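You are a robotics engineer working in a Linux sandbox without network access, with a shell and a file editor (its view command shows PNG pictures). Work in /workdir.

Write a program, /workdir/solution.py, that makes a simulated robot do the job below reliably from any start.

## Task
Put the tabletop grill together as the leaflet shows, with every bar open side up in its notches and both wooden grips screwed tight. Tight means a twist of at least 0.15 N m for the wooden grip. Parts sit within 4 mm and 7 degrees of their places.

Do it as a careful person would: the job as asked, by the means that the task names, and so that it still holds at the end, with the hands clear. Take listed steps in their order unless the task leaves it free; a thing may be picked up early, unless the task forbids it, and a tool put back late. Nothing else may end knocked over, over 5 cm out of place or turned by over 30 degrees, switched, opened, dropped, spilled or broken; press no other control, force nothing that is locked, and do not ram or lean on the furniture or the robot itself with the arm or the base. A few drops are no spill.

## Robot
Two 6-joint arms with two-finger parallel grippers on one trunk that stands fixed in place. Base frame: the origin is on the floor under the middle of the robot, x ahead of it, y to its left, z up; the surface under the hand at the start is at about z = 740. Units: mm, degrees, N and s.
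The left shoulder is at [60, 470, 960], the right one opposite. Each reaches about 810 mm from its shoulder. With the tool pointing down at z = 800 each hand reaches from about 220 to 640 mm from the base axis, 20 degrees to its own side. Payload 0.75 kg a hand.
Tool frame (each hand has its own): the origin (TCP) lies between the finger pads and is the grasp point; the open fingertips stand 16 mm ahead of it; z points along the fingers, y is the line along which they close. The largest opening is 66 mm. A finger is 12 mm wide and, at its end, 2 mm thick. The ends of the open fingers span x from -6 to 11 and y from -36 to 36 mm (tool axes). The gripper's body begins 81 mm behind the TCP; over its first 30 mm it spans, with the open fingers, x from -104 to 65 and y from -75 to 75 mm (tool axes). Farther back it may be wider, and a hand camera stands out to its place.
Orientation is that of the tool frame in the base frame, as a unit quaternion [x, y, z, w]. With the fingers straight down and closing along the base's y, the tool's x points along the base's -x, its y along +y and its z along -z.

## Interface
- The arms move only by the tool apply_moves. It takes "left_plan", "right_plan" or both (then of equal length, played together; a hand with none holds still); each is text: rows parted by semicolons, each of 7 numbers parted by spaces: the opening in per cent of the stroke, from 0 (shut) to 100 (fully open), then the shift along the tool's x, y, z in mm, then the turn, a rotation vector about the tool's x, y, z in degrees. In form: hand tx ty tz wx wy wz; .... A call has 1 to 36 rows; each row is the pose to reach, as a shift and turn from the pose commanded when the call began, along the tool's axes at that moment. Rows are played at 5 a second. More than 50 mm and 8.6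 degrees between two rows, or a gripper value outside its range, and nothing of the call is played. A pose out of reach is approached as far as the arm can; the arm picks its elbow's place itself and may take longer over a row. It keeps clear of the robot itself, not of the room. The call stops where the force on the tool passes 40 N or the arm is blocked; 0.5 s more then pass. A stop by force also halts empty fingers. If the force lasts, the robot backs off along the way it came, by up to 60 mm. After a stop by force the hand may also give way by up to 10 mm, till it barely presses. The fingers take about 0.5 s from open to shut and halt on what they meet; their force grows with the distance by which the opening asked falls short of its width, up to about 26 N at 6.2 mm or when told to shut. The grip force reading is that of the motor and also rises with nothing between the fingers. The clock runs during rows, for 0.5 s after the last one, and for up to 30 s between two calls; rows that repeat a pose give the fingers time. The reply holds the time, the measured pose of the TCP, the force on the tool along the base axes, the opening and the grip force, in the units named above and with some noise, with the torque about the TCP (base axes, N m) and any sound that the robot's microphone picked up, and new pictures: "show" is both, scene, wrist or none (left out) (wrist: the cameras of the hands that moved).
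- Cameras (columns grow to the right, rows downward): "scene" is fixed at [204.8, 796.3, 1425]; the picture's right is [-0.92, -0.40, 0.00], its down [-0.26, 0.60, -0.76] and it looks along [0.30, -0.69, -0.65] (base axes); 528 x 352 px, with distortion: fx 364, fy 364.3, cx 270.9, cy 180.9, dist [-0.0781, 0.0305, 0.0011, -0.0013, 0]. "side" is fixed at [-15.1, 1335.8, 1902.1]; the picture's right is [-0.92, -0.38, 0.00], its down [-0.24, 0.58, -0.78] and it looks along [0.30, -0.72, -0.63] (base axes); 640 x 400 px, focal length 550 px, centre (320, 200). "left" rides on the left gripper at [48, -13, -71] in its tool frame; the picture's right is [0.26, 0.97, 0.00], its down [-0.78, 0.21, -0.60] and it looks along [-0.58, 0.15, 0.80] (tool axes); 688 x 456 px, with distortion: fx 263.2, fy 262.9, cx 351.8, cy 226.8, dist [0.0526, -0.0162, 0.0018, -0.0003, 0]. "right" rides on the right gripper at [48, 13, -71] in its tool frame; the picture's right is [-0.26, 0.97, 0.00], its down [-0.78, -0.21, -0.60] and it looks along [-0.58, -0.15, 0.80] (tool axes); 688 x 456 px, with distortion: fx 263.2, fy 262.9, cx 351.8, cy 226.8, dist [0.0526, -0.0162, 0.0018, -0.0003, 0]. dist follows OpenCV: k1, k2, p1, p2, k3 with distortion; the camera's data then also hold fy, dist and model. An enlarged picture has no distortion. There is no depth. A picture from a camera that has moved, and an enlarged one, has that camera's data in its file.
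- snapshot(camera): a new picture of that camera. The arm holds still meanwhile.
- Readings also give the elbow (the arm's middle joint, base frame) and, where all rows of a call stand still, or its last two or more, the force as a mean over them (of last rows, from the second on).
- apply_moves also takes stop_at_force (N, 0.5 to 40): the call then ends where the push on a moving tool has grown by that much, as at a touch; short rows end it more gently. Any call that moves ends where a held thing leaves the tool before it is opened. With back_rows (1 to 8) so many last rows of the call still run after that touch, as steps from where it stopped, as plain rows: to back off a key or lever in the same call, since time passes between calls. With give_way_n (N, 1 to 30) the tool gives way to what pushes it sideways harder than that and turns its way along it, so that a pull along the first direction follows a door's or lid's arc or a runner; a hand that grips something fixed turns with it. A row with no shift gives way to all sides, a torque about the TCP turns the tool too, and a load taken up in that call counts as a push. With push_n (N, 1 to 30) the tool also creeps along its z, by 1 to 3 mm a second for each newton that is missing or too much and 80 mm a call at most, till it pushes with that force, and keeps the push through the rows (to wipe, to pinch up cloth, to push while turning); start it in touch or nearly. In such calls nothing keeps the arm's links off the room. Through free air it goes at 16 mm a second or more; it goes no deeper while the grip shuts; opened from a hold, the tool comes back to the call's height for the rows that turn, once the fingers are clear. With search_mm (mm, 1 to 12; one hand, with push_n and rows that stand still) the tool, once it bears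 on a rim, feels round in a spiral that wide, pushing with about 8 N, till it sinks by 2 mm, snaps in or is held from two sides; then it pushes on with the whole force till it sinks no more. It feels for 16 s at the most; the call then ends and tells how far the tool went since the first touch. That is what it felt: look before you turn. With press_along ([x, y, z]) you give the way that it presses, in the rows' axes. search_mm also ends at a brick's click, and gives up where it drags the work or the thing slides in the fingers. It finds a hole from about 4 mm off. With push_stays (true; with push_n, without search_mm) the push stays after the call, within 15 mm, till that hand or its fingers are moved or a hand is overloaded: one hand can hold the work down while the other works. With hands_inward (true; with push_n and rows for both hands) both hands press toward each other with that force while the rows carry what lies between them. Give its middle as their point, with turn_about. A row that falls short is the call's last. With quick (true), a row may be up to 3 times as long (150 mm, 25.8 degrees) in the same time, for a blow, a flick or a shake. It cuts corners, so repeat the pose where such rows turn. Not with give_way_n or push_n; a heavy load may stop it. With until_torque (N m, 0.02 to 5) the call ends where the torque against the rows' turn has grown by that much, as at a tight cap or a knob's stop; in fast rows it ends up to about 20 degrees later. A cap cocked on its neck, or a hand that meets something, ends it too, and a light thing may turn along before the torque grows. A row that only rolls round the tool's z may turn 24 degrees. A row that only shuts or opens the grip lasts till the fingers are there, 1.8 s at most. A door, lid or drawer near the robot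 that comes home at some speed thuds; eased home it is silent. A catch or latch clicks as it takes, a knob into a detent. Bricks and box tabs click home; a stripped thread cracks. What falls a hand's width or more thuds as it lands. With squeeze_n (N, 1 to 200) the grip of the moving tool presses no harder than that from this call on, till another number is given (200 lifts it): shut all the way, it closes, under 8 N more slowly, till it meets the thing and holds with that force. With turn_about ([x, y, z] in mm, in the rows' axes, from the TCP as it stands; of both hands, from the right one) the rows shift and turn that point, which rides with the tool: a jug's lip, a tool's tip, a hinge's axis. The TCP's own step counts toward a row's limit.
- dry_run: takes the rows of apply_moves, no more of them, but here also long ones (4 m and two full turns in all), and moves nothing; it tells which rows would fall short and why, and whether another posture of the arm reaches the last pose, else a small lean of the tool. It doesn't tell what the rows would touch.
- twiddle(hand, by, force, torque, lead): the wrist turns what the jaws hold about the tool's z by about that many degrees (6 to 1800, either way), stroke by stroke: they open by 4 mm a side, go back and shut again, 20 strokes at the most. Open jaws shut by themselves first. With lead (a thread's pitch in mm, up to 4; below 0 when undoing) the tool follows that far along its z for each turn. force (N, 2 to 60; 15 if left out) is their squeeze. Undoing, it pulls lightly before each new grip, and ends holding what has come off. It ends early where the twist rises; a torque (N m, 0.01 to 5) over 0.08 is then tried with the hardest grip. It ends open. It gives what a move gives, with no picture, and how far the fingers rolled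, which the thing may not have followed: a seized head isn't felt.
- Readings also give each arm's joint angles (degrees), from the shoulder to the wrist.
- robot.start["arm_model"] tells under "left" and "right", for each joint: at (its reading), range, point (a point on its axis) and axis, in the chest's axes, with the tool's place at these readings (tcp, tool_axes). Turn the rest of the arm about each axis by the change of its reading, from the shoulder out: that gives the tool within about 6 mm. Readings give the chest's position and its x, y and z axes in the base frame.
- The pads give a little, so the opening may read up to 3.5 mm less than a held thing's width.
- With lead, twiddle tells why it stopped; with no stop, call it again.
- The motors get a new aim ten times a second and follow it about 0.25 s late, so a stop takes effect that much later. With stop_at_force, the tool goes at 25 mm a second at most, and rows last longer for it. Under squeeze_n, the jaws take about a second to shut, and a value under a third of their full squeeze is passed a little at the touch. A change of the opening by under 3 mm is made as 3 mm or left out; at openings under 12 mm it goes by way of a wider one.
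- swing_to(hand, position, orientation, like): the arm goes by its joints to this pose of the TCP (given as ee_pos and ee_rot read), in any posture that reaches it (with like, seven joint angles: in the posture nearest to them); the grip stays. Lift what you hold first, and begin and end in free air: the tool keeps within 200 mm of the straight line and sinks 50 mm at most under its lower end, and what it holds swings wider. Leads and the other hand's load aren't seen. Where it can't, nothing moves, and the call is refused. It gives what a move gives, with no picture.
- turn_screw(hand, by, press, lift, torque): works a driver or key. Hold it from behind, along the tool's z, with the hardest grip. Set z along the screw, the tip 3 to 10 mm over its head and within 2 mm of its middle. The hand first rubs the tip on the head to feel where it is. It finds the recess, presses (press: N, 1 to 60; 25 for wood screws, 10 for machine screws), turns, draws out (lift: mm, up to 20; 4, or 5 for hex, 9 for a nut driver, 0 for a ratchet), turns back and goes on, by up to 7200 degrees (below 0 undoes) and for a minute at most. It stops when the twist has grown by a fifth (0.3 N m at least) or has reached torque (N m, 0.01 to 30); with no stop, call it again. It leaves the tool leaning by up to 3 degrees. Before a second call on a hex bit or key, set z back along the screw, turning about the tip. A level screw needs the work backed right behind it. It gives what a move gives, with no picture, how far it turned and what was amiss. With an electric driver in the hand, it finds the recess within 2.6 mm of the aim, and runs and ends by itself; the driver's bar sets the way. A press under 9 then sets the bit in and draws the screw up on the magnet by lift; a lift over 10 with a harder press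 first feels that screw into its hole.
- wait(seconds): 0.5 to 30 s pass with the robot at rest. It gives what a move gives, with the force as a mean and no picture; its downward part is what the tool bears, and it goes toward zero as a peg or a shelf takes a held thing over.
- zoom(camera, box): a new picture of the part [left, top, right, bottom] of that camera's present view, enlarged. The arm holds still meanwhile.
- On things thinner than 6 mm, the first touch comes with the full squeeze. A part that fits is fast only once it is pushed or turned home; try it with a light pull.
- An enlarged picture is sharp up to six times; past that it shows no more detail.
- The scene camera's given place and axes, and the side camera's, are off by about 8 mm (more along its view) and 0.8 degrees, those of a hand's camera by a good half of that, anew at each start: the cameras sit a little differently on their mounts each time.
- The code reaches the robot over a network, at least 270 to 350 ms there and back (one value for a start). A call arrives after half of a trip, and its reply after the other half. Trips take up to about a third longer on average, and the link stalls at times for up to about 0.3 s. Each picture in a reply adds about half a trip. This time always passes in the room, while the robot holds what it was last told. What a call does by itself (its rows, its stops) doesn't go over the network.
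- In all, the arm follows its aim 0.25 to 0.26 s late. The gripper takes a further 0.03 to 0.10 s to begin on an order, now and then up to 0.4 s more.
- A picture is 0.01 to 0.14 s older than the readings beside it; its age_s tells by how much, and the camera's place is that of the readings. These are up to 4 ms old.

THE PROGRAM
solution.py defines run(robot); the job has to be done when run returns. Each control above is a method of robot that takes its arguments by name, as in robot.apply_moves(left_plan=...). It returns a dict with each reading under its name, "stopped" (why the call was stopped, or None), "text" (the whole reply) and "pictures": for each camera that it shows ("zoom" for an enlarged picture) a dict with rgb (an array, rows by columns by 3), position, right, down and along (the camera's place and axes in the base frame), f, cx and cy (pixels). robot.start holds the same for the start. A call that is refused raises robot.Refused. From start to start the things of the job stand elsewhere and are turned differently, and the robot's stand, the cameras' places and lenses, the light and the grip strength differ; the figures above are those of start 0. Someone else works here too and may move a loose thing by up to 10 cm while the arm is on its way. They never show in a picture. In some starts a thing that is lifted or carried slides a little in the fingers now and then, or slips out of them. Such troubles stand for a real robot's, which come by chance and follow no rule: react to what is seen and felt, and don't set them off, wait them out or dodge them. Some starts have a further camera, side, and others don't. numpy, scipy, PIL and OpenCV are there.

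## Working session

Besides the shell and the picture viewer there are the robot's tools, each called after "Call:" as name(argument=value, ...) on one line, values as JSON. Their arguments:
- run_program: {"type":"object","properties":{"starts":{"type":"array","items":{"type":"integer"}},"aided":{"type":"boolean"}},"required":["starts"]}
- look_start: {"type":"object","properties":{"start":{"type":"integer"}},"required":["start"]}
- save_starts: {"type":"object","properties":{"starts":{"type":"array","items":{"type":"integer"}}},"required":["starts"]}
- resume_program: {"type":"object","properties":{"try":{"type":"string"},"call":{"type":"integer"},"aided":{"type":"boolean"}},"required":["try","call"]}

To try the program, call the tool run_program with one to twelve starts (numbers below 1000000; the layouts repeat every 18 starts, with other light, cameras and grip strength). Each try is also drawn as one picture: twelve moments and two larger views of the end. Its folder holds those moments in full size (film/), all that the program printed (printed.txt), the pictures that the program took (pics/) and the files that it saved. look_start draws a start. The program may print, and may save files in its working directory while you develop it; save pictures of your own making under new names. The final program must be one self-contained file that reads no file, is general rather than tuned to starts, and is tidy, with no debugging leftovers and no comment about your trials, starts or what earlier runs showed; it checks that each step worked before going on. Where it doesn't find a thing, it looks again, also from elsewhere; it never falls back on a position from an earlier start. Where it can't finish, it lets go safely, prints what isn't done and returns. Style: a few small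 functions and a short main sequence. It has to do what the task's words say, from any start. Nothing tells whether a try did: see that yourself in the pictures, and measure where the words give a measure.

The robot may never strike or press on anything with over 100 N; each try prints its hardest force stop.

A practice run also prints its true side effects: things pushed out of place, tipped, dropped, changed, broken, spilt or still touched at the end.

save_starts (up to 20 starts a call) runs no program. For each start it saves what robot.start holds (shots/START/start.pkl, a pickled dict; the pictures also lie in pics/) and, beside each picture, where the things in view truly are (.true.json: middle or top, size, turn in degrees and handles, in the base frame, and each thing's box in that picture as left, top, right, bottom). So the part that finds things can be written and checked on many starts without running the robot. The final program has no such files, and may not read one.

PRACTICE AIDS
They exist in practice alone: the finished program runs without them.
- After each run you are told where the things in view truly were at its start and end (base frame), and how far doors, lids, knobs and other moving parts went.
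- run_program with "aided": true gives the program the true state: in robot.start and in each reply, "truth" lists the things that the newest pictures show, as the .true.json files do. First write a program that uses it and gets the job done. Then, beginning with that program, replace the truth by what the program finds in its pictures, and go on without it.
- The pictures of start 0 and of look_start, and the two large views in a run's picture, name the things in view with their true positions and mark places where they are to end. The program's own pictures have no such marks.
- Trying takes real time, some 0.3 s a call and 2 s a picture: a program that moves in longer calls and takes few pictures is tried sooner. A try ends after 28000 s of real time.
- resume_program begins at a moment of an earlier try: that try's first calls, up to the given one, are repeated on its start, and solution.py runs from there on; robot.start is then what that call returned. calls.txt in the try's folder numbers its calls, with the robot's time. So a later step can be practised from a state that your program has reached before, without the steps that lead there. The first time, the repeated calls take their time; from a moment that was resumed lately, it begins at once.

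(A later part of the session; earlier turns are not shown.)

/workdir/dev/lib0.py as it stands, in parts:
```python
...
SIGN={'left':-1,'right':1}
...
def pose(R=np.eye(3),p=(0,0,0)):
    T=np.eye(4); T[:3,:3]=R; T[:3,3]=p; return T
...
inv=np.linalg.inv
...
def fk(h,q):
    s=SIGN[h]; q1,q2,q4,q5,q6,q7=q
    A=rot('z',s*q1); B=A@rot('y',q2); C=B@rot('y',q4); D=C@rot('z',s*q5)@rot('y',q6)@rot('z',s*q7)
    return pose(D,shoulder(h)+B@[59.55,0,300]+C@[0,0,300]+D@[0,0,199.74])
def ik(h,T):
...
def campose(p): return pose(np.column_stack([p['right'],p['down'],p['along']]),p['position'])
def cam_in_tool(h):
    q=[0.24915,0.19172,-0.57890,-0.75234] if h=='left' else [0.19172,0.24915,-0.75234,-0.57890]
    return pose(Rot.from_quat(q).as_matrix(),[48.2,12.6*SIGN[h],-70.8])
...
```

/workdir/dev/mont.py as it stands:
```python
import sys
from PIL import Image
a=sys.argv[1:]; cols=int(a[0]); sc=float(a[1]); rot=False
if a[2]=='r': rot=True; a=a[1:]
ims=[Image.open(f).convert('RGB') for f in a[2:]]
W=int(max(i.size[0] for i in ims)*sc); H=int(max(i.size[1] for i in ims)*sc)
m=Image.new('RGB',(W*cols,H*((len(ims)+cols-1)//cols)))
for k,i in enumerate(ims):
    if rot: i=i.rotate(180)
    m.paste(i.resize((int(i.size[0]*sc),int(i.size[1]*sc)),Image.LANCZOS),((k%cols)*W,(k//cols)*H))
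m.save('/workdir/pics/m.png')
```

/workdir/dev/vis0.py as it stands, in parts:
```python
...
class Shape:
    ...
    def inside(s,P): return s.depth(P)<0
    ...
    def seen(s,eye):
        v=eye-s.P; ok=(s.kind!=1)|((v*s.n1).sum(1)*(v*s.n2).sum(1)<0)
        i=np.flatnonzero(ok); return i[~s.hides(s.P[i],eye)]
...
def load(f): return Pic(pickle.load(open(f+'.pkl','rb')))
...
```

View /workdir/pics/m1.png

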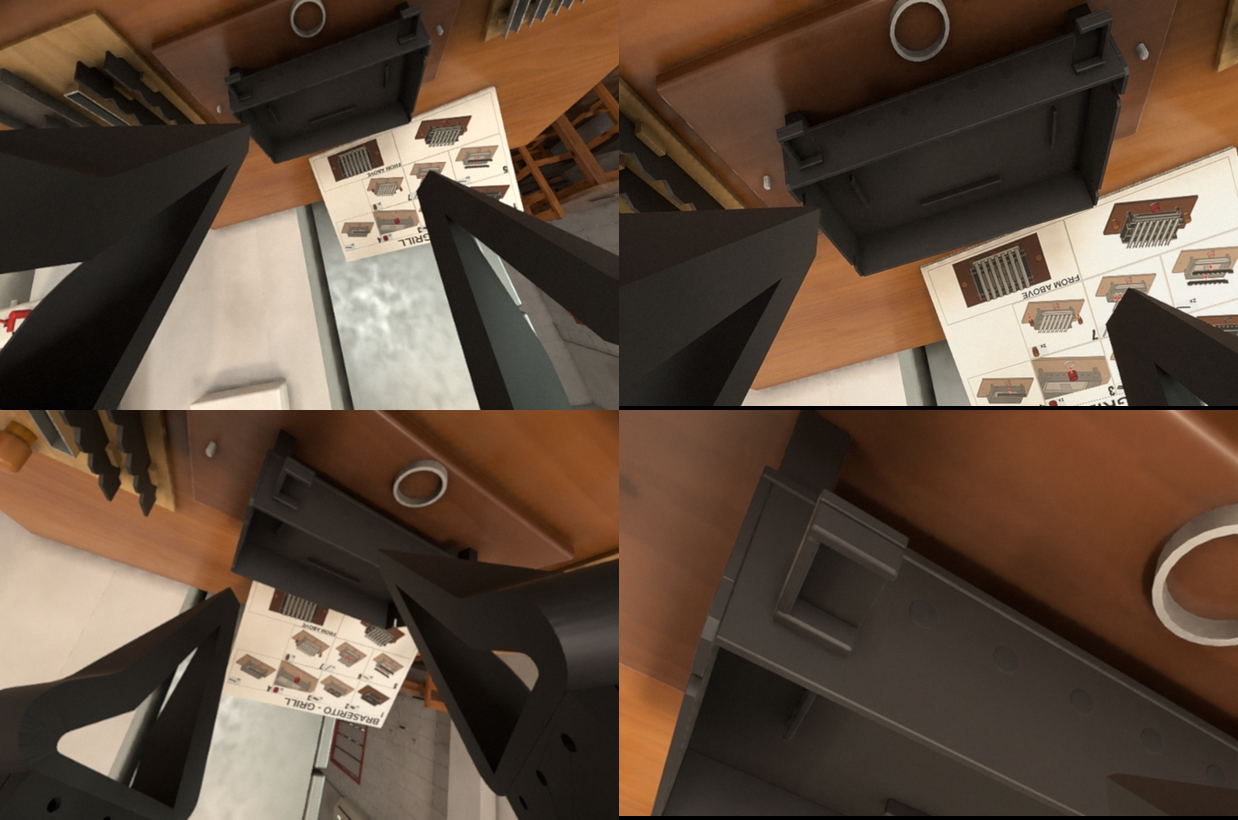

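View /workdir/pics/m.png

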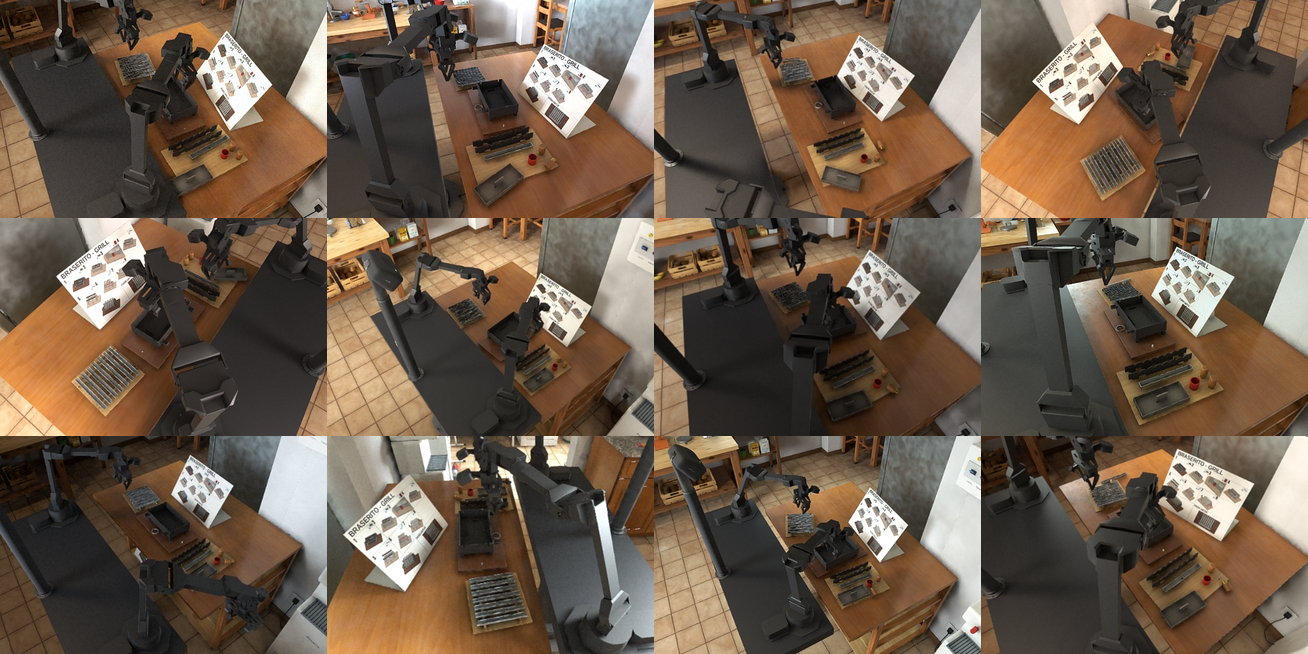

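```bash
cd /workdir; python dev/mont.py 3 0.66 runs/005_start12/closed.png runs/005_start12/g0z.png runs/005_start12/g1z.png runs/005_start12/g2z.png runs/005_start12/g3z.png runs/005_start12/g0.png; sed -n '/^def run/,$p' runs/005_start12/solution.py
```

```text
def run(robot):
    d=Dev(robot)
    R='right';L='left'
    view(d,R,'p0',[400,-245,760],330,190,75,170)
    view(d,R,'p1',[400,-170,770],240,-100,45,170)
    view(d,R,'p2',[340,-309,770],220,200,55,130)
    view(d,R,'p3',[500,-305,770],200,200,55,80)
    view(d,R,'p4',[310,-190,770],200,200,45,100)
    view(d,R,'p5',[400,-231,760],200,-110,75,170)
    view(d,L,'b0',[418,432,765],300,180,80,150)
    view(d,L,'b1',[350,450,765],200,160,42,110)
    view(d,L,'b2',[380,520,765],220,110,42,140)
    # the gripper, seen by the other hand
    d.swing(R,pose(rot('y',180),[400,-200,950]))
    view(d,L,'g0',[400,-200,1030],380,90,10,150)
    d.swing(R,pose(rot('z',90)@rot('y',180),[400,-200,950]))
    p=d.snap(L,'g1'); d.zoom_at(L,p,[400,-200,1030],150,'g1z')
    d.setgrip(R,0); d.snap(R,'closed'); d.zoom_at(L,p,[400,-200,1000],90,'g2z')
    print(d.last['right_grip_width'],d.last['right_grasp_force'])
    d.swing(R,pose(rot('y',180),[400,-200,950]))
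    d.zoom_at(L,p,[400,-200,1000],90,'g3z')
```

View /workdir/pics/m.png

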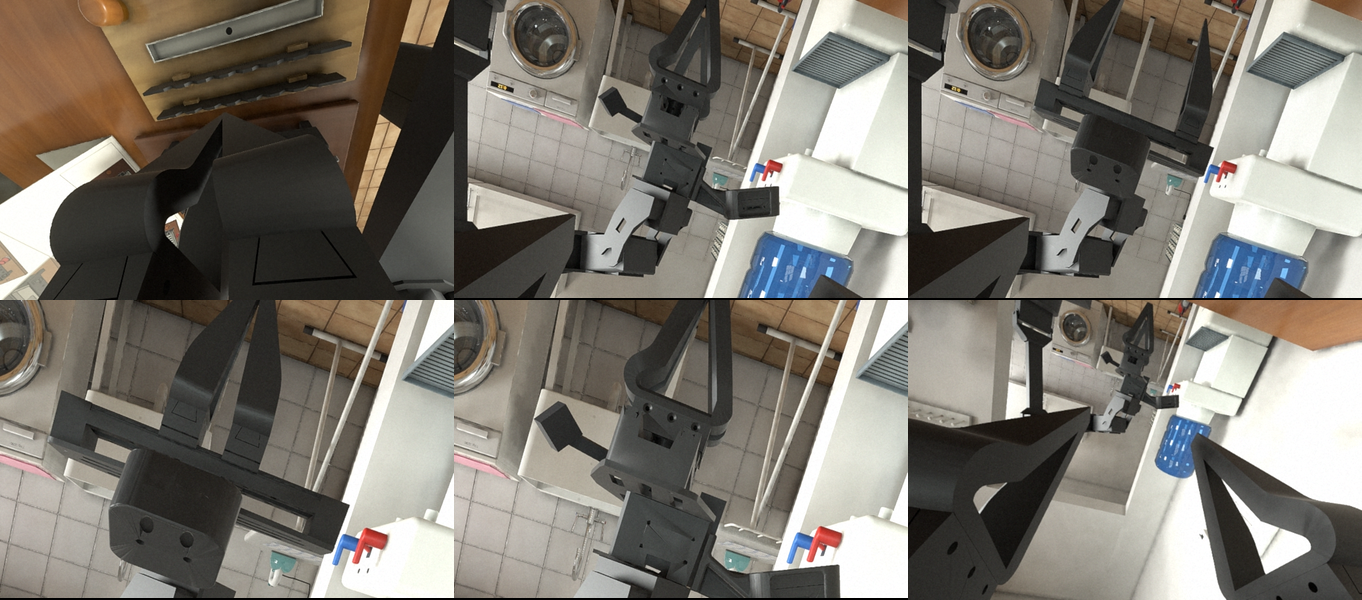

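```bash
cd /workdir/dev; python - <<'E'
from lib0 import *
import json,glob
for s in range(18):
    st=pickle.load(open(f'../shots/{s}/start.pkl','rb'))
    o=[]
    for h in SIGN:
        T=pose(Rot.from_quat(st[h+'_ee_rot']).as_matrix(),st[h+'_ee_pos']); q=ik(h,T); qc=ik(h,campose(st['pictures'][h])@inv(cam_in_tool(h)))
        o.append(f"{np.round(T[:3,3])} {qc-q} {np.delete(st[h+'_joint angles'],2)-q}")
    z=[t['foot_top_z'][0] for f in glob.glob(f'../shots/{s}/pics/*.true.json') for t in json.load(open(f))['things'] if 'fire' in t['name']]
    print(s,st['chest position'],set(z),*o)
print(st.keys()); print({k:v for k,v in st['pictures']['left'].items() if k!='rgb'}); print(st['arm_model']['left'])
E
cat ../runs/009_start11/printed.txt | head -40
```

```text
0 [0.0, 0.1, 960.1] {740.0} [ 306.  179. 1093.] [ 0.1   0.03 -0.08  0.06  0.07  0.04] [-0.04  0.08 -0.05  0.11  0.11 -0.14] [ 346.  -76. 1002.] [-0.12  0.19 -0.19  0.06  0.12 -0.14] [-0.02  0.13 -0.21  0.06  0.21 -0.1 ]
1 [-0.1, -0.1, 960.2] {740.0} [ 276.   87. 1076.] [-0.17  0.06 -0.1  -0.06  0.08 -0.12] [-0.01 -0.    0.01 -0.02  0.06 -0.02] [ 364. -207. 1048.] [ 0.12 -0.05  0.25 -0.07 -0.3   0.11] [ 0.07 -0.02  0.07 -0.03 -0.08 -0.01]
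2 [0.2, -0.2, 960.0] {740.0} [ 264.  122. 1079.] [-0.08 -0.25  0.35 -0.05 -0.2   0.  ] [ 0.06  0.03  0.02 -0.01 -0.01  0.07] [ 271. -104. 1067.] [ 0.13 -0.11  0.27 -0.11 -0.1   0.06] [ 0.05  0.06 -0.06 -0.01  0.04 -0.05]
3 [-0.1, 0.0, 960.0] {740.0} [ 360.  212. 1035.] [-0.    0.21 -0.34 -0.01  0.24 -0.03] [ 0.01  0.05 -0.07 -0.04  0.15 -0.09] [ 359. -677. 1052.] [ 0.05 -0.04  0.12  0.08 -0.06  0.04] [-0.04  0.06 -0.01  0.04  0.09 -0.14]
4 [0.1, 0.1, 959.8] {740.0} [ 322.  148. 1035.] [-0.05 -0.19  0.32 -0.   -0.11 -0.11] [-0.04 -0.09  0.09  0.03 -0.05 -0.03] [ 319. -155. 1037.] [ 0.08 -0.07  0.24  0.01 -0.09  0.14] [ 0.05  0.05 -0.1  -0.05  0.16  0.06]
5 [-0.2, -0.1, 960.0] {740.0} [ 341.  244. 1085.] [-0.05 -0.01  0.04 -0.01  0.02 -0.15] [ 0.    0.04 -0.03 -0.05  0.11 -0.09] [ 289.  -18. 1037.] [-0.01 -0.09  0.19  0.02 -0.    0.07] [-0.01  0.03 -0.16  0.01  0.17  0.02]
6 [0.0, -0.0, 959.9] {740.0} [ 335.  115. 1001.] [ 0.11  0.06 -0.14 -0.05  0.06  0.16] [ 0.07 -0.09  0.05 -0.01  0.01 -0.01] [ 382. -257. 1031.] [-0.05  0.17 -0.18  0.04  0.02 -0.07] [-0.01  0.05 -0.1   0.03  0.02 -0.1 ]
7 [0.0, -0.2, 960.0] {740.0} [ 311.  170. 1093.] [ 0.14 -0.04  0.06 -0.    0.1   0.13] [ 0.01  0.11 -0.12  0.03  0.14 -0.09] [349. -56. 964.] [-0.12 -0.06  0.2   0.05 -0.15 -0.13] [ 0.02 -0.07  0.04  0.02  0.04 -0.06]
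8 [-0.0, 0.1, 960.2] {740.0} [ 387.  258. 1041.] [-0.18  0.08 -0.09  0.    0.15 -0.03] [-0.    0.02 -0.07 -0.02  0.08  0.01] [ 341.  -93. 1038.] [ 0.05  0.06  0.03  0.05  0.01 -0.01] [-0.03  0.11 -0.18  0.01  0.12 -0.01]
9 [0.1, -0.0, 960.0] {740.0} [ 327.  136. 1028.] [ 0.04  0.38 -0.51 -0.01  0.24  0.01] [ 0.05  0.07 -0.11  0.    0.1  -0.03] [ 272. -102. 1069.] [-0.04  0.19 -0.15  0.02 -0.06 -0.02] [-0.02 -0.03  0.12  0.03 -0.   -0.1 ]
10 [-0.0, 0.1, 959.8] {740.0} [ 402.  273. 1028.] [ 0.05  0.15 -0.23  0.07  0.11  0.07] [-0.07 -0.05  0.03  0.07 -0.02 -0.07] [ 355. -678.  950.] [ 0.09  0.06  0.02  0.01 -0.04  0.17] [-0.01  0.03 -0.    0.02  0.02 -0.05]
11 [0.1, 0.0, 960.0] {740.0} [ 369.  198. 1024.] [ 0.05 -0.14  0.22  0.1  -0.12  0.16] [-0.02  0.03  0.    0.04  0.02 -0.  ] [ 343.  -87. 1020.] [-0.02  0.04  0.01 -0.1   0.07 -0.16] [ 0.01  0.05 -0.04 -0.03  0.15 -0.09]
12 [0.0, 0.0, 960.0] {740.0} [ 312.  166. 1046.] [-0.18 -0.06  0.16  0.11 -0.08 -0.21] [-0.06  0.03 -0.04  0.06  0.13 -0.04] [ 342.  -91. 1003.] [ 0.04 -0.12  0.27 -0.01 -0.1   0.01] [-0.06  0.02 -0.03  0.04 -0.01 -0.16]
13 [-0.0, -0.0, 960.0] {740.0} [ 349.   61. 1024.] [-0.   -0.23  0.35  0.07 -0.14  0.04] [ 0.04  0.05 -0.13  0.02  0.15 -0.05] [ 365. -204.  988.] [-0.1  -0.05  0.14 -0.07  0.   -0.08] [-0.04  0.09 -0.08  0.03  0.07 -0.05]
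14 [-0.0, -0.0, 960.1] {740.0} [ 346.   76. 1025.] [ 0.01 -0.16  0.28  0.08 -0.12  0.06] [-0.04 -0.04  0.02  0.07 -0.01 -0.03] [ 344. -298.  998.] [-0.09  0.11 -0.05  0.    0.11 -0.12] [-0.04  0.14 -0.11  0.08  0.16 -0.04]
15 [0.1, 0.1, 960.1] {740.0} [ 278.   81. 1060.] [-0.14  0.21 -0.36 -0.05  0.11 -0.11] [-0.02 -0.03  0.   -0.02  0.02 -0.01] [ 386. -160.  965.] [ 0.14  0.13 -0.13 -0.04  0.04  0.12] [ 0.06  0.02 -0.11  0.02  0.15 -0.01]
16 [0.0, -0.1, 960.1] {740.0} [ 267.  114. 1075.] [ 0.07 -0.19  0.27  0.01 -0.16  0.02] [ 0.03 -0.1   0.19  0.09 -0.15 -0.06] [ 266. -116. 1072.] [-0.04 -0.09  0.14 -0.01 -0.05 -0.01] [ 0.02  0.07 -0.08 -0.01  0.14 -0.08]
17 [-0.1, -0.1, 960.1] {740.0} [ 328.  260. 1082.] [ 0.11  0.25 -0.21  0.02  0.06  0.21] [-0.02  0.06 -0.05  0.07  0.08  0.02] [352. -36. 963.] [ 0.03  0.31 -0.51 -0.03  0.19 -0.05] [ 0.04  0.08 -0.15 -0.06  0.14 -0.06]
dict_keys(['stopped', 'text', 'time', 'left_ee_pos', 'left_ee_rot', 'left_ft_force', 'left_torque', 'left_grip_width', 'left_grasp_force', 'left_joint angles', 'left_elbow', 'right_ee_pos', 'right_ee_rot', 'right_ft_force', 'right_torque', 'right_grip_width', 'right_grasp_force', 'right_joint angles', 'right_elbow', 'chest position', 'chest axes', 'pictures', 'arm_model'])
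{'position': array([ 280.7,  245.6, 1153.2]), 'right': array([-0.25,  0.97,  0.01]), 'down': array([0.78, 0.2 , 0.59]), 'along': array([ 0.57,  0.15, -0.81]), 'f': 263.2, 'cx': 351.8, 'cy': 226.8, 'fy': 262.9, 'dist': array([ 0.05, -0.02,  0.  , -0.  ,  0.  ]), 'model': 'radial', 'age_s': 0.046}
{'at': [38.11, -3.11, 0.01, 89.42, 0.09, 94.19, 37.81], 'range': [[-175.0, 175.0], [-104.0, 70.0], [0.0, 0.0], [2.0, 178.0], [-175.0, 175.0], [-105.0, 126.0], [-175.0, 175.0]], 'point': [[60.0, 470.0, -48.0], [60.0, 470.0, 0.0], [60.0, 470.0, 0.0], [94.0, 443.4, 302.8], [251.0, 320.2, 315.7], [329.5, 258.6, 322.1], [328.7, 259.0, 217.4]], 'axis': [[0.0, 0.0, -1.0], [0.6172, 0.7868, 0.0], [0.0, 0.0, 0.0], [0.6172, 0.7868, 0.0], [-0.7852, 0.6159, -0.0644], [0.6173, 0.7867, -0.0016], [0.0078, -0.0041, 1.0]], 'slides': [False, False, False, False, False, False, False], 'tcp': [328.0, 259.4, 122.4], 'tool_axes': [[-1.0, 0.0045, 0.007], [0.0045, 1.0, 0.004], [-0.007, 0.0041, -1.0]]}
swing t=1.5 tcp [0.07 0.29 0.63 0.09 0.45 0.05]
snap t=None cam [0.12 0.15 0.89 0.09 0.16 0.03]
wait t=4.0 tcp [ 0.04  0.35  0.58  0.04  0.22 -0.11]
snap t=None cam [0.09 0.18 0.79 0.1  0.12 0.03]
wait t=6.5 tcp [ 0.02  0.43  0.4   0.04  0.31 -0.13]
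wait t=8.4 tcp [ 0.03  0.48  0.31  0.04  0.36 -0.12]
wait t=14.3 tcp [-0.05  0.49  0.32  0.13  0.19 -0.22]
snap t=None cam [0.04 0.35 0.51 0.13 0.07 0.03]
move t=16.4 tcp [2.91 3.11 3.08 2.71 2.78 3.17] cam [2.94 2.98 3.33 2.79 2.6  3.17]
snap t=None cam [-0.03 -0.01  0.55 -0.19 -0.46  0.21]
wait t=19.0 tcp [-0.05  0.26  0.18 -0.32 -0.21  0.22]
null t=20.1 tcp [-0.03  0.24  0.25 -0.32 -0.26  0.23] cam [ 0.01  0.04  0.61 -0.2  -0.49  0.23]
move t=21.8 tcp [-2.92 -0.53 -2.37 -2.88 -2.59 -2.81] cam [-2.89 -0.71 -2.09 -2.84 -2.78 -2.78]
snap t=None cam [0.09 2.25 0.9  0.15 0.21 0.16]
wait t=24.5 tcp [-0.02  2.29  0.66  0.15  0.21 -0.03]
null t=25.5 tcp [0.01 2.33 0.49 0.02 0.36 0.15] cam [0.09 2.14 0.79 0.15 0.14 0.18]
move t=27.2 tcp [-2.93 -0.35 -2.61 -2.84 -2.34 -2.88] cam [-2.86 -0.56 -2.32 -2.86 -2.45 -2.73]
snap t=None cam [0.14 2.35 0.66 0.05 0.27 0.3 ]
wait t=29.8 tcp [0.03 2.54 0.23 0.06 0.47 0.08]
null t=30.9 tcp [0.03 2.49 0.25 0.03 0.39 0.09] cam [0.1  2.27 0.57 0.06 0.23 0.28]
move t=32.6 tcp [2.85 3.47 2.56 2.78 2.87 3.12] cam [2.9  3.32 2.79 2.84 2.74 3.11]
snap t=None cam [-0.07  0.28 -0.03 -0.14 -0.27  0.16]
wait t=35.2 tcp [-0.08  0.57 -0.39 -0.24  0.08  0.08]
null t=36.3 tcp [-0.12  0.53 -0.27 -0.12 -0.04  0.  ] cam [-0.05  0.36  0.01 -0.12 -0.22  0.17]
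```

```bash
cd /workdir/dev; python - <<'E'
from lib0 import *
import glob
for d in('008_start11','008_start12'):
  for h in SIGN:
    D=[]
    for f in sorted(glob.glob(f'../runs/{d}/{h}*.pkl')):
        p=pickle.load(open(f,'rb')); r=p['read']; T=pose(Rot.from_quat(r[h+'_ee_rot']).as_matrix(),r[h+'_ee_pos']); Tc=campose(p)@inv(cam_in_tool(h))
        qj=np.delete(r[h+'_joint angles'],2); Tj=fk(h,qj)
        D.append(np.r_[Tc[:3,3]-T[:3,3],(inv(T)@Tc)[:3,3],Rot.from_matrix((inv(T)@Tc)[:3,:3]).as_rotvec(degrees=True),Tj[:3,3]-T[:3,3],Tj[:3,3]-Tc[:3,3]])
    D=np.array(D); print(d,h,'\n',np.median(D,0),'\n',1.48*np.median(abs(D-np.median(D,0)),0))
print(r['left_joint angles'],r['left_ee_pos'],r['left_ee_rot'],p['position'].tolist(),p['right'].tolist())
E
sed -n '/^def run/,$p' ../runs/008_start11/solution.py
```

```text
008_start11 left 
 [-1.15 -0.06 -0.02  0.05 -0.46 -0.3   0.    0.01 -0.07 -0.04 -0.07 -0.03  1.12  0.07 -0.04] 
 [0.47 0.33 0.47 0.95 0.79 0.54 0.11 0.1  0.09 0.23 0.3  0.34 0.57 0.39 0.65]
008_start11 right 
 [ 0.39 -0.84 -0.49  0.33 -0.27  0.3   0.    0.03 -0.1  -0.02  0.07  0.09 -0.47  0.83  0.62] 
 [0.37 0.48 0.41 0.99 0.88 0.27 0.13 0.11 0.09 0.19 0.36 0.27 0.51 0.6  0.52]
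008_start12 left 
 [ 0.25  0.98 -0.05  0.05  0.51 -0.28  0.01 -0.   -0.    0.03  0.01  0.01 -0.17 -0.99  0.07] 
 [0.45 0.31 0.48 0.92 0.67 0.44 0.09 0.09 0.06 0.16 0.24 0.35 0.37 0.3  0.46]
008_start12 right 
 [-0.85 -0.35 -0.4   0.13 -0.01  0.19  0.05  0.03 -0.01 -0.   -0.03  0.11  0.77  0.39  0.48] 
 [0.45 0.3  0.31 0.68 0.89 0.24 0.12 0.11 0.05 0.28 0.25 0.29 0.57 0.24 0.45]
[6.2, -31.5, 0.0, 121.6, -0.2, 90.8, 0.2] [250.1, 450.0, 1046.8] [0.052, 0.999, 0.002, -0.007] [272.3, -17.1, 1028.7] [0.9854, -0.1633, 0.0486]
def run(robot):
    d=Dev(robot); t=truth(robot,'grill firebox')[0]; F=pose(rot('z',t['yaw']),[*t['centre'][:2],740]); pickle.dump(F,open('F.pkl','wb'))
    rng=np.random.default_rng(0)
    for h,o in(('left','right'),('right','left')):
        d.swing(o,toolpose(o,[250,-450*SIGN[o],1050])); n=0
        while n<24:
            p=F[:3,3]+[rng.uniform(-170,30),-SIGN[h]*rng.uniform(0,200),rng.uniform(150,290)]
            T=toolpose(h,p,rng.uniform(-10,45),rng.uniform(-150,150)); q=ik(h,T)
            if q is None or q[2]<18 or q[1]>66: continue
            c=inv(T@cam_in_tool(h))@F@[0,17,70,1]; u=263*c[:2]/c[2]+[344,228]
            if c[2]<0 or abs(u[0]-344)>200 or not 40<u[1]<170: continue
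            try: d.swing(h,T)
            except Exception as e: continue
            d.snap(h,f'{h}{n}'); n+=1
            if n%4==0:
                for s in(1,-1):
                    qn=q+s*np.array([2,2,2,3,3,3]); d.rel(h,inv(fk(h,q))@fk(h,qn)); d.rel(h,inv(fk(h,qn))@fk(h,q)); d.snap(h,f'{h}{n}_{s}')
```

```bash
mkdir -p /workdir/src && cd /workdir/src && rm -f ../dev/fb_views*.pkl && cat > a_geom.py <<'E'
"""Puts the tabletop grill together with two arms, guided by the hand cameras.

Every thing is a union of convex solids. Its edges are matched in the pictures, and one Kalman filter
keeps the places of the things together with the errors of the arms. Units: mm, degrees, N.
"""
import itertools

import cv2
import numpy as np
from numpy.linalg import inv, norm, solve
from scipy.spatial import ConvexHull
from scipy.spatial.transform import Rotation

TABLE = 740.0
DEG = np.pi / 180
RANDOM = np.random.default_rng(0)


# ---------------------------------------------------------------- frames and arm kinematics

def shift(x=0.0, y=0.0, z=0.0):
    p = np.stack(np.broadcast_arrays(x, y, z), -1)
    T = np.tile(np.eye(4), p.shape[:-1] + (1, 1))
    T[..., :3, 3] = p
    return T


def turn(axis, degrees):
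    a = np.radians(degrees)
    i, j = {"x": (1, 2), "y": (2, 0), "z": (0, 1)}[axis]
    T = np.tile(np.eye(4), np.shape(a) + (1, 1))
    T[..., i, i] = T[..., j, j] = np.cos(a)
    T[..., j, i], T[..., i, j] = np.sin(a), -np.sin(a)
    return T


def frame(step):
    """The frame for a rotation vector followed by a shift (six numbers)."""
    step = np.asarray(step, float)
    T = shift(*step.T[3:])
    T[..., :3, :3] = Rotation.from_rotvec(step[..., :3] * DEG).as_matrix()
    return T


def step_of(T):
    return np.concatenate([Rotation.from_matrix(T[..., :3, :3]).as_rotvec() / DEG, T[..., :3, 3]], -1)


def adjoint(T):
    """Carries a small step from the axes of T into the axes that T is given in."""
    R = T[:3, :3]
    return np.block([[R, np.zeros((3, 3))], [np.cross(T[:3, 3], R.T).T * DEG, R]])


def carry(T, points):
    return points @ np.swapaxes(T[..., :3, :3], -1, -2) + T[..., None, :3, 3]


def unit(v):
    return v / (norm(v, axis=-1, keepdims=True) + 1e-12)


def heading(T):
    return np.degrees(np.arctan2(T[..., 1, 0], T[..., 0, 0]))


def grid(*axes):
    return [a.ravel() for a in np.meshgrid(*axes, indexing="ij")]


UPPER_ARM, FOREARM, HAND = np.array([59.55, 0, 300]), 300.0, 199.74
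JOINT_LOW = np.array([-100, -95, 31, -168, 12, -170])
JOINT_HIGH = np.array([100, 68, 165, 168, 122, 170])


def shoulder(side):
    """side is 1 for the right arm and -1 for the left one."""
    return np.array([60, -470 * side, 960.0])


def links(side, q):
    """The frames after each of the six joints; the last one is the tool."""
    q = np.moveaxis(q, -1, 0)
    steps = [shift(*shoulder(side)) @ turn("z", side * q[0]), turn("y", q[1]), shift(*UPPER_ARM) @ turn("y", q[2]),
             shift(z=FOREARM) @ turn("z", side * q[3]), turn("y", q[4]), shift(z=HAND) @ turn("z", side * q[5])]
    return list(itertools.accumulate(steps, np.matmul))


def forward(side, q):
    return links(side, q)[-1]


def jacobian(side, q):
    """Columns: the step in base axes that one degree of each joint makes."""
    axes = zip(links(side, q), (2, 1, 1, 2, 1, 2))
    return np.column_stack([adjoint(T)[:, k] * (side if k == 2 else 1) for T, k in axes])


def inverse(side, T):
    """Joint angles for tool poses; the elbow is straight where they are out of reach."""
    x, y, z = np.moveaxis(T[..., :3, 3] - HAND * T[..., :3, 2] - shoulder(side), -1, 0)
    upper, crook = norm(UPPER_ARM), np.degrees(np.arctan2(UPPER_ARM[0], UPPER_ARM[2]))
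    bend = np.arccos(np.clip((x * x + y * y + z * z - upper ** 2 - FOREARM ** 2) / (2 * upper * FOREARM), -1, 1))
    waist = np.degrees(np.arctan2(y, x))
    lean = np.degrees(np.arctan2(np.hypot(x, y), z) - np.arctan2(FOREARM * np.sin(bend), upper + FOREARM * np.cos(bend)))
    W = turn("y", -lean - bend / DEG) @ turn("z", -waist) @ T
    wrist = np.degrees([side * np.arctan2(W[..., 1, 2], W[..., 0, 2]), np.arccos(np.clip(W[..., 2, 2], -1, 1)),
                        side * np.arctan2(W[..., 2, 1], -W[..., 2, 0])])
    return np.stack([side * waist, lean - crook, bend / DEG + crook, *wrist], -1)


def joint_room(q):
    """Degrees left to the nearest joint limit; negative beyond it."""
    return np.minimum(q - JOINT_LOW, JOINT_HIGH - q).min(-1)


def camera_mount(side):
    quaternion = (0.19172, 0.24915, -0.75234, -0.5789) if side > 0 else (0.24915, 0.19172, -0.5789, -0.75234)
    return frame([*Rotation.from_quat(quaternion).as_rotvec() / DEG, 48.2, 12.6 * side, -70.8])


E
cat > b_shapes.py <<'E'
# ---------------------------------------------------------------- shapes

def block(xs, ys, zs):
    return np.column_stack(grid(xs, ys, zs)).astype(float)


def prism(outline, ends, axis):
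    return np.concatenate([np.insert(np.array(outline, float), axis, end, 1) for end in ends])


def circle(x, y, z, radius, count=24):
    a = np.linspace(0, 2 * np.pi, count + 1)
    return np.column_stack([x + radius * np.cos(a), y + radius * np.sin(a), np.full(count + 1, z)])


def lathe(x, y, profile, count=24):
    return np.concatenate([circle(x, y, z, radius, count)[1:] for radius, z in profile])


def mirrored(solids, axis):
    return solids + [s * np.where(np.arange(3) == axis, -1, 1) for s in solids]


def facets(corners):
    """The planes of a convex solid, and its edges as rows of two ends and two normals."""
    hull = ConvexHull(corners)
    normals, edges = hull.equations[:, :3], []
    for i, k in np.ndindex(hull.neighbors.shape):
        j = hull.neighbors[i, k]
        if i < j and normals[i] @ normals[j] < 0.9999:
            edges.append([*corners[np.delete(hull.simplices[i], k)], normals[i], normals[j]])
    return np.unique(hull.equations.round(5) + 0.0, axis=0), edges


class Shape:
    """A union of convex solids, with sample points on its edges and on the lines drawn on it."""

    def __init__(self, solids, lines=(), spacing=4.0):
        self.solids, self.lines = solids, list(lines)
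        planes, edges = zip(*map(facets, solids))
        self.planes, self.firsts = np.concatenate(planes), np.cumsum([0] + [len(p) for p in planes[:-1]])
        self.corners = np.concatenate(solids)
        self.low, self.high = self.corners.min(0), self.corners.max(0)
        self.middle, self.radius = (self.low + self.high) / 2, norm(self.high - self.low) / 2
        drawn = [[a, b, np.zeros(3), np.zeros(3)] for line in lines for a, b in zip(line, line[1:])]
        edges = np.array(sum(edges, drawn))
        counts = np.maximum(1, np.round(norm(edges[:, 1] - edges[:, 0], axis=1) / spacing)).astype(int)
        a, b, n1, n2 = np.repeat(edges, counts, 0).transpose(1, 0, 2)
        points = a + (b - a) * np.concatenate([(np.arange(n) + 0.5) / n for n in counts])[:, None]
        along, smooth = unit(b - a), (n1 * n2).sum(1) > 0.8
        buried = np.mean([self.distance(points + 0.3 * (np.cos(t) * n1 + np.sin(t) * np.cross(along, n1))) < 0
                          for t in (np.arange(16) + 0.5) * np.pi / 8], 0)
        keep = (buried < np.where(smooth, 0.55, 0.43)) | ~n1.any(1)
        self.points, self.along, self.n1, self.n2, self.smooth = (v[keep] for v in (points, along, n1, n2, smooth))

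    def heights(self, points):
        return points @ self.planes[:, :3].T + self.planes[:, 3]

    def distance(self, points):
        """About how far points lie outside the shape; negative inside."""
        return np.maximum.reduceat(self.heights(points), self.firsts, -1).min(-1)

    def hides(self, points, eye, grow=-0.12):
        height = self.heights(points)
        rise = self.heights(eye) - height
        rise[abs(rise) < 1e-9] = 1e-9
        t = (grow - height) / rise
        enter = np.maximum.reduceat(np.where(rise < 0, t, 0), self.firsts, 1)
        leave = np.minimum.reduceat(np.where(rise > 0, t, 1), self.firsts, 1)
        return (np.maximum(enter, 0) < np.minimum(leave, 1)).any(1)

    def seen_from(self, eye):
        """Indices of the edge points that show; a rounded surface has an edge only on its outline."""
        ray = eye - self.points
        shown = np.flatnonzero(~self.smooth | ((ray * self.n1).sum(1) * (ray * self.n2).sum(1) < 0))
        return shown[~self.hides(self.points[shown], eye)]


def tray(x, y, floor, top, wall):
    return ([block((-x, x), (-y, y), floor)] + mirrored([block((-x, x), (y - wall, y), (floor[1], top))], 1)
            + mirrored([block((x - wall, x), (wall - y, y - wall), (floor[1], top))], 0))


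def firebox_shape():
    """Origin: the middle of the board's underside. The ring is toward -y."""
    end = tray(122, 72, (46, 50), 95, 3)[:3] + mirrored([block((-40, 40), (39, 42), (50, 57))], 1)
    half = [block((119, 122), (-69, 69), (50, 80)), block((86.5, 89.5), (-20, 20), (50, 57)),
            prism([(-47.4, 80), (47.4, 80), (47.4, 92), (44.4, 95), (-44.4, 95), (-47.4, 92)], (119, 122), 0),
            block((90, 109.3), (-102.8, -72), (75.3, 78.3)), block((90, 109.3), (-102.8, -100), (78.3, 85)),
            block((90, 109.3), (-75, -72), (78.3, 85)), block((106.5, 109.3), (-100, -75), (78.3, 85))]
    half += mirrored([prism([(52.6, 80), (69, 80), (69, 95), (55.6, 95), (52.6, 92)], (119, 122), 0),
                      block((105, 119), (55, 69), (17, 46))], 1)
    box = [s + (0, 17.5, 0) for s in end + mirrored(half, 0)]
    board = [block((-190, 190), (-102.5, 102.5), (0, 17)), lathe(0, -78.5, [(20.8, 17), (20.8, 26)])]
    studs = mirrored([lathe(168, 0, [(3, 17), (3, 29.5)], 12)], 0)
    return Shape(box + board + studs, [circle(0, -78.5, 26, 17.7)])


def bearer_shape():
    teeth = [prism([(x, 28), (x + 30, 28), (x + 21, 37), (x + 9, 37)], (-2, 2), 1) for x in range(-90, 90, 30)]
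    ends = mirrored([prism([(90, 28), (130, 28), (130, 37), (99, 37)], (-2, 2), 1)], 0)
    return Shape([block((-117.5, 117.5), (-2, 2), (0, 8.3)), block((-130, 130), (-2, 2), (8.3, 28))] + teeth + ends)


def bar_shape():
    flank, wall = [(0, 0), (8, 8), (6.7, 8.5), (0, 1.8)], [(8, 8), (8, 17.5), (6.7, 17.5), (6.7, 8.5)]
    return Shape(mirrored([prism(flank, (-88, 88), 0), prism(wall, (-88, 88), 0)], 1), spacing=3)


def board_shape():
    holders = [block((68, 92), (y + 2.9 * s, y + 8.6 * s), (8, 19.5)) for y in (56, 94) for s in (1, -1)]
    return Shape([block((-160, 160), (-112.5, 112.5), (0, 8))] + mirrored(holders, 0))


def rack_shape():
    return Shape([block((-105, 105), (-112.5, 112.5), (0, 8))] + mirrored([block((55, 65), (-106, 106), (8, 14))], 0))


def gripper_solids(width):
    sections = [(16, -1, 9, 0, 2), (-36, -21, 19, 5, 25), (-50, -27, 32, 7, 30), (-81, -27, 24, 7, 30)]
    finger = np.concatenate([block((x0, x1), (width / 2 + y0, width / 2 + y1), [z]) for z, x0, x1, y0, y1 in sections])
    return mirrored([finger], 1) + [
        block((-27, 24), (-75, 75), (-111, -81)), block((-32, 32), (-35, 35), (-215, -111)),
        prism([(-104, -95), (-62, -113), (-72, -136), (-114, -118)], (-23, 23), 1),
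        prism([(40, -76), (60, -62), (72, -80), (52, -94)], (-27, 27), 1)]


def finger_shape():
    """The clear edges of the open fingers, which show how the hand camera sits on its mount."""
    ends = [((7.3, 33.2, 15.8), (0.7, 33, 15.7)), ((-1.5, 33.2, 13.6), (-25.7, 40.1, -47.7)),
            ((1, 35.5, -4.7), (-15.8, 40.2, -50.1)), ((3, 35.7, -5.7), (9.1, 39.3, -39.1)),
            ((9.2, 35.6, 14.3), (17.2, 54.8, -28.4))]
    return Shape(gripper_solids(66)[3:4], mirrored([np.linspace(a, b, 2) for a, b in ends], 1), 1.5)


FIREBOX, BEARER, BAR, BOARD, RACK = firebox_shape(), bearer_shape(), bar_shape(), board_shape(), rack_shape()
PAN = Shape(tray(85, 37.5, (0, 2), 19.5, 2) + [block((-18.5, 18.5), (-2.8, 2.8), (2, 37.5))], spacing=3)
GUTTER = Shape(tray(105, 11, (0, 1.6), 16.5, 1.6), spacing=3)
CUP = Shape([lathe(0, 0, [(14.5, 0), (16.3, 0.8), (17, 2.5), (17, 34)])], [circle(0, 0, 34, 14.3)], 2)
GRIP = Shape([lathe(0, 0, [(11, 0), (11, 12)]),
              lathe(0, 0, [(11, 12), (13, 13.8), (13.8, 16.5), (13.8, 45), (13.1, 47.5), (11.3, 49.3), (8.8, 50)])], spacing=2)


E
cat > /workdir/dev/t10.py <<'E'
import time; t=time.time()
exec(open('/workdir/src/a_geom.py').read()+open('/workdir/src/b_shapes.py').read())
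print(time.time()-t)
for n in 'FIREBOX BEARER BAR BOARD RACK PAN GUTTER CUP GRIP'.split(): s=globals()[n]; print(n,len(s.planes),len(s.points),s.smooth.sum())
import lib0
for side,h in((1,'right'),(-1,'left')):
    q=np.array([30,20,80,25,60,-100.]); T=forward(side,q); print(abs(T-lib0.fk(h,q)).max(),inverse(side,T),abs(camera_mount(side)-lib0.cam_in_tool(h)).max())
    J=jacobian(side,q); print(abs(np.array([step_of(forward(side,q+1e-4*e)@inv(T))/1e-4 for e in np.eye(6)]).T-J).max())
im=np.zeros((700,1300,3),np.uint8)
for s,o,k in((FIREBOX,(430,260),2),(BEARER,(1030,120),2),(BAR,(1030,250),2.5),(PAN,(1030,450),2.5),(GUTTER,(300,620),2.5),(CUP,(700,640),4),(GRIP,(1200,680),3)):
    R=(turn('x',-50)@turn('z',25))[:3,:3]; eye=R.T@[0,0,5000]; i=s.seen_from(eye)
    for p,d in zip(s.points[i]@R.T,s.along[i]@R.T):
        f=lambda p:(int(o[0]+k*p[0]),int(o[1]-k*p[1])); cv2.line(im,f(p-d),f(p+d),(255,255,255),1)
cv2.imwrite('/workdir/pics/m.png',im)
E
cd /workdir/dev; python t10.py
```

```text
0.4863581657409668
FIREBOX 230 1882 120
BEARER 60 344 0
BAR 24 646 0
BOARD 54 760 0
RACK 18 676 0
PAN 36 592 0
GUTTER 30 482 0
CUP 74 672 528
GRIP 172 864 840
1.1368683772161603e-13 [  30.   20.   80.   25.   60. -100.] 0.0
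1.8607913333190673e-05
1.1368683772161603e-13 [  30.   20.   80.   25.   60. -100.] 3.3306690738754696e-16
1.8607913333190673e-05
```

View /workdir/pics/m.png

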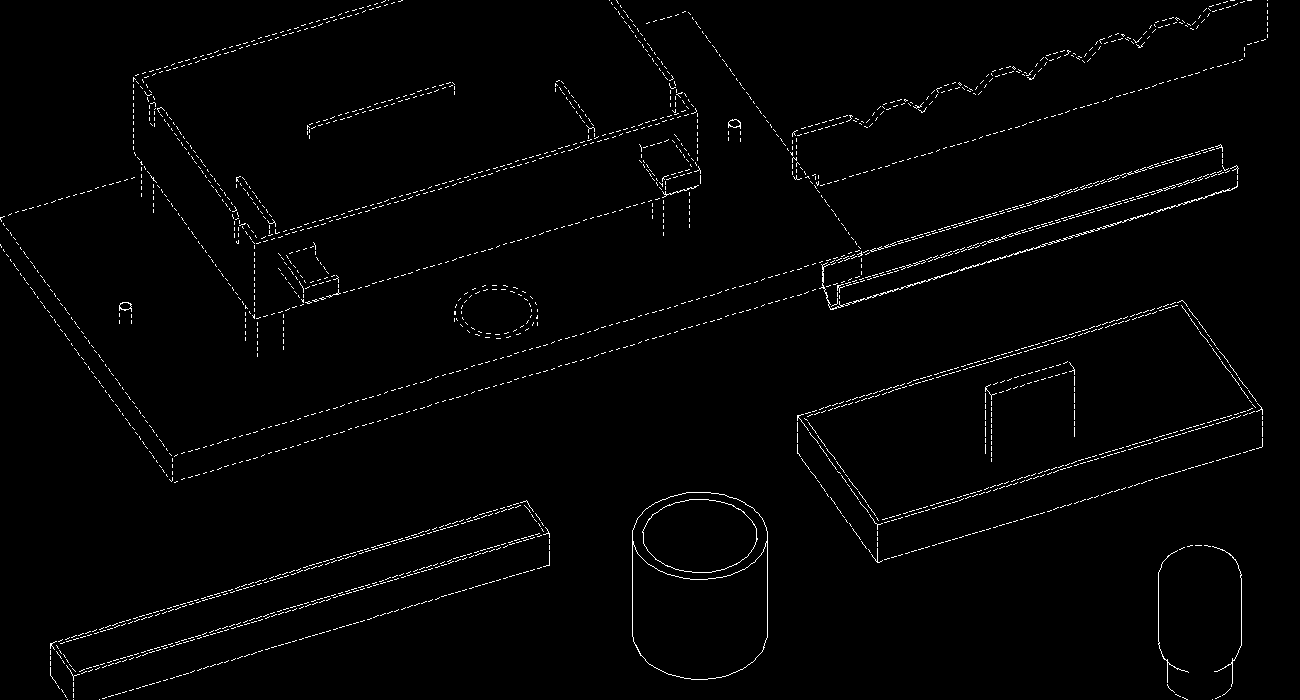

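```bash
cd /workdir; df -h . | tail -1; ls runs/005_start12/pics | head -8; cat runs/005_start12/pics/$(ls runs/005_start12/pics | grep json | sed -n 6p); echo; head -12 runs/005_start12/calls.txt; du -sh runs/*
cat > dev/survey_run.py <<'E'
import pickle
def views(side, target, dist, n=4000, low=50):
    az,el,spin=RANDOM.uniform(-180,180,n),RANDOM.uniform(low,89,n),RANDOM.uniform(-180,180,n)
    cam=shift(*target)@turn('z',az)@turn('y',90-el)@shift(z=dist)@turn('x',180)@turn('z',spin)@turn('x',-RANDOM.uniform(10,24,n))
    T=cam@inv(camera_mount(side)); q=inverse(side,T)
    P=carry(T,np.concatenate(gripper_solids(66)))
    ok=(joint_room(q)>3)&(P[...,2].min(1)>880)&(P[...,0].min(1)>90)&((P[...,0]-.4*(P[...,2]-740)).max(1)<560)&(abs(q[:,3])<70)
    return q[ok],el[ok]
def run(robot):
    log=[]
    def swing(h,side,q):
        T=forward(side,q)
        return robot.swing_to(hand=h,position=T[:3,3].tolist(),orientation=Rotation.from_matrix(T[:3,:3]).as_quat().tolist(),like=np.insert(q,2,0).tolist())
    home=np.array([10,-20,100,0,90,0.])
    for h,side in(('left',-1),('right',1)): swing(h,side,home)
    for h,side in(('left',-1),('right',1)):
        tg=[((450,0),480,65),((450,0),420,55),((450,0),380,45),((470,-side*100),330,50),((450,-side*380),480,70),((450,-side*380),380,55),((400,-side*300),330,60),((550,-side*400),330,55)]
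        q0=home; seen=[]
        for t,d,low in tg:
            q,el=views(side,[*t,780],d,low=low)
            if not len(q): print('no view',h,t,d); continue
            c=abs(q-q0).max(1)*.1-el*.3+sum(60*np.exp(-(norm(q-s,axis=1)/70)**2) for s in seen)
            q0=q[c.argmin()]; seen.append(q0)
            try: r=swing(h,side,q0)
            except robot.Refused as e: print(e); continue
            p=robot.snapshot(camera=h)['pictures'][h]; log.append((h,p,{k:v for k,v in r.items() if k not in('pictures','arm_model')}))
        swing(h,side,home)
    for e in log: e[1]['rgb']=cv2.imencode('.png',e[1]['rgb'])[1]
    pickle.dump(log,open('survey.pkl','wb'))
E
cat src/a_geom.py src/b_shapes.py dev/survey_run.py > solution.py; python - <<'E'
exec(open('/workdir/solution.py').read())
np.set_printoptions(precision=0,suppress=True)
side=1
print(forward(1,np.array([10,-20,100,0,90,0.]))[:3,3])
for t,d,low in [((450,0),480,65),((450,0),420,55),((450,0),380,45),((470,-side*100),330,50),((450,-side*380),480,70),((450,-side*380),380,55),((400,-side*300),330,60),((550,-side*400),330,55)]:
    q,el=views(side,[*t,780],d,low=low); print(len(q),el.max() if len(q) else 0,q[el.argmax()] if len(q) else 0)
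E
```

```text
/dev/vda        252G  1.9G   80G   3% /
000_left.json
000_left.png
000_right.json
000_right.png
000_scene.json
000_scene.png
000_side.json
000_side.png
{"position": [317.6, -257.2, 1067.3], "right": [-0.226, 0.9737, -0.0267], "down": [0.7354, 0.1885, 0.6509], "along": [0.6388, 0.1274, -0.7587], "f": 541.6, "cx": 341.4, "cy": 455.9, "age_s": 0.034}
1 1.5 s swing_to
2 1.8 s snapshot
3 2.5 s zoom
4 5.3 s swing_to
5 5.6 s snapshot
6 6.3 s zoom
7 9.1 s swing_to
8 9.5 s snapshot
9 10.1 s zoom
10 12.1 s swing_to
11 12.5 s snapshot
12 13.2 s zoom
9.0M	runs/002_start0
5.7M	runs/003_start0
38M	runs/004_start0
50M	runs/005_start12
12M	runs/006_start0
52M	runs/007_start11
127M	runs/008_start11
133M	runs/008_start12
13M	runs/009_start11
[ 339. -421. 1118.]
290 82.12030453790693 [ 47.  23.  40.   7.  88. 147.]
623 85.5175907830095 [ 44.  30.  41.  12.  82. 144.]
820 88.35748754108171 [ 48.  32.  45.   7.  78. 149.]
1524 88.991637746869 [ 35.  30.  54.  13.  86. 108.]
1728 88.9829415922592 [ -1.  11.  55.  24. 114.  76.]
2669 88.98950552996749 [  2.  -4.  96.  19.  74. 113.]
3276 88.99409654629926 [ 32.  19.  73.  -9. 105. -43.]
2192 88.9594731261208 [ -1.  36.  43.  14. 105.  60.]
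```

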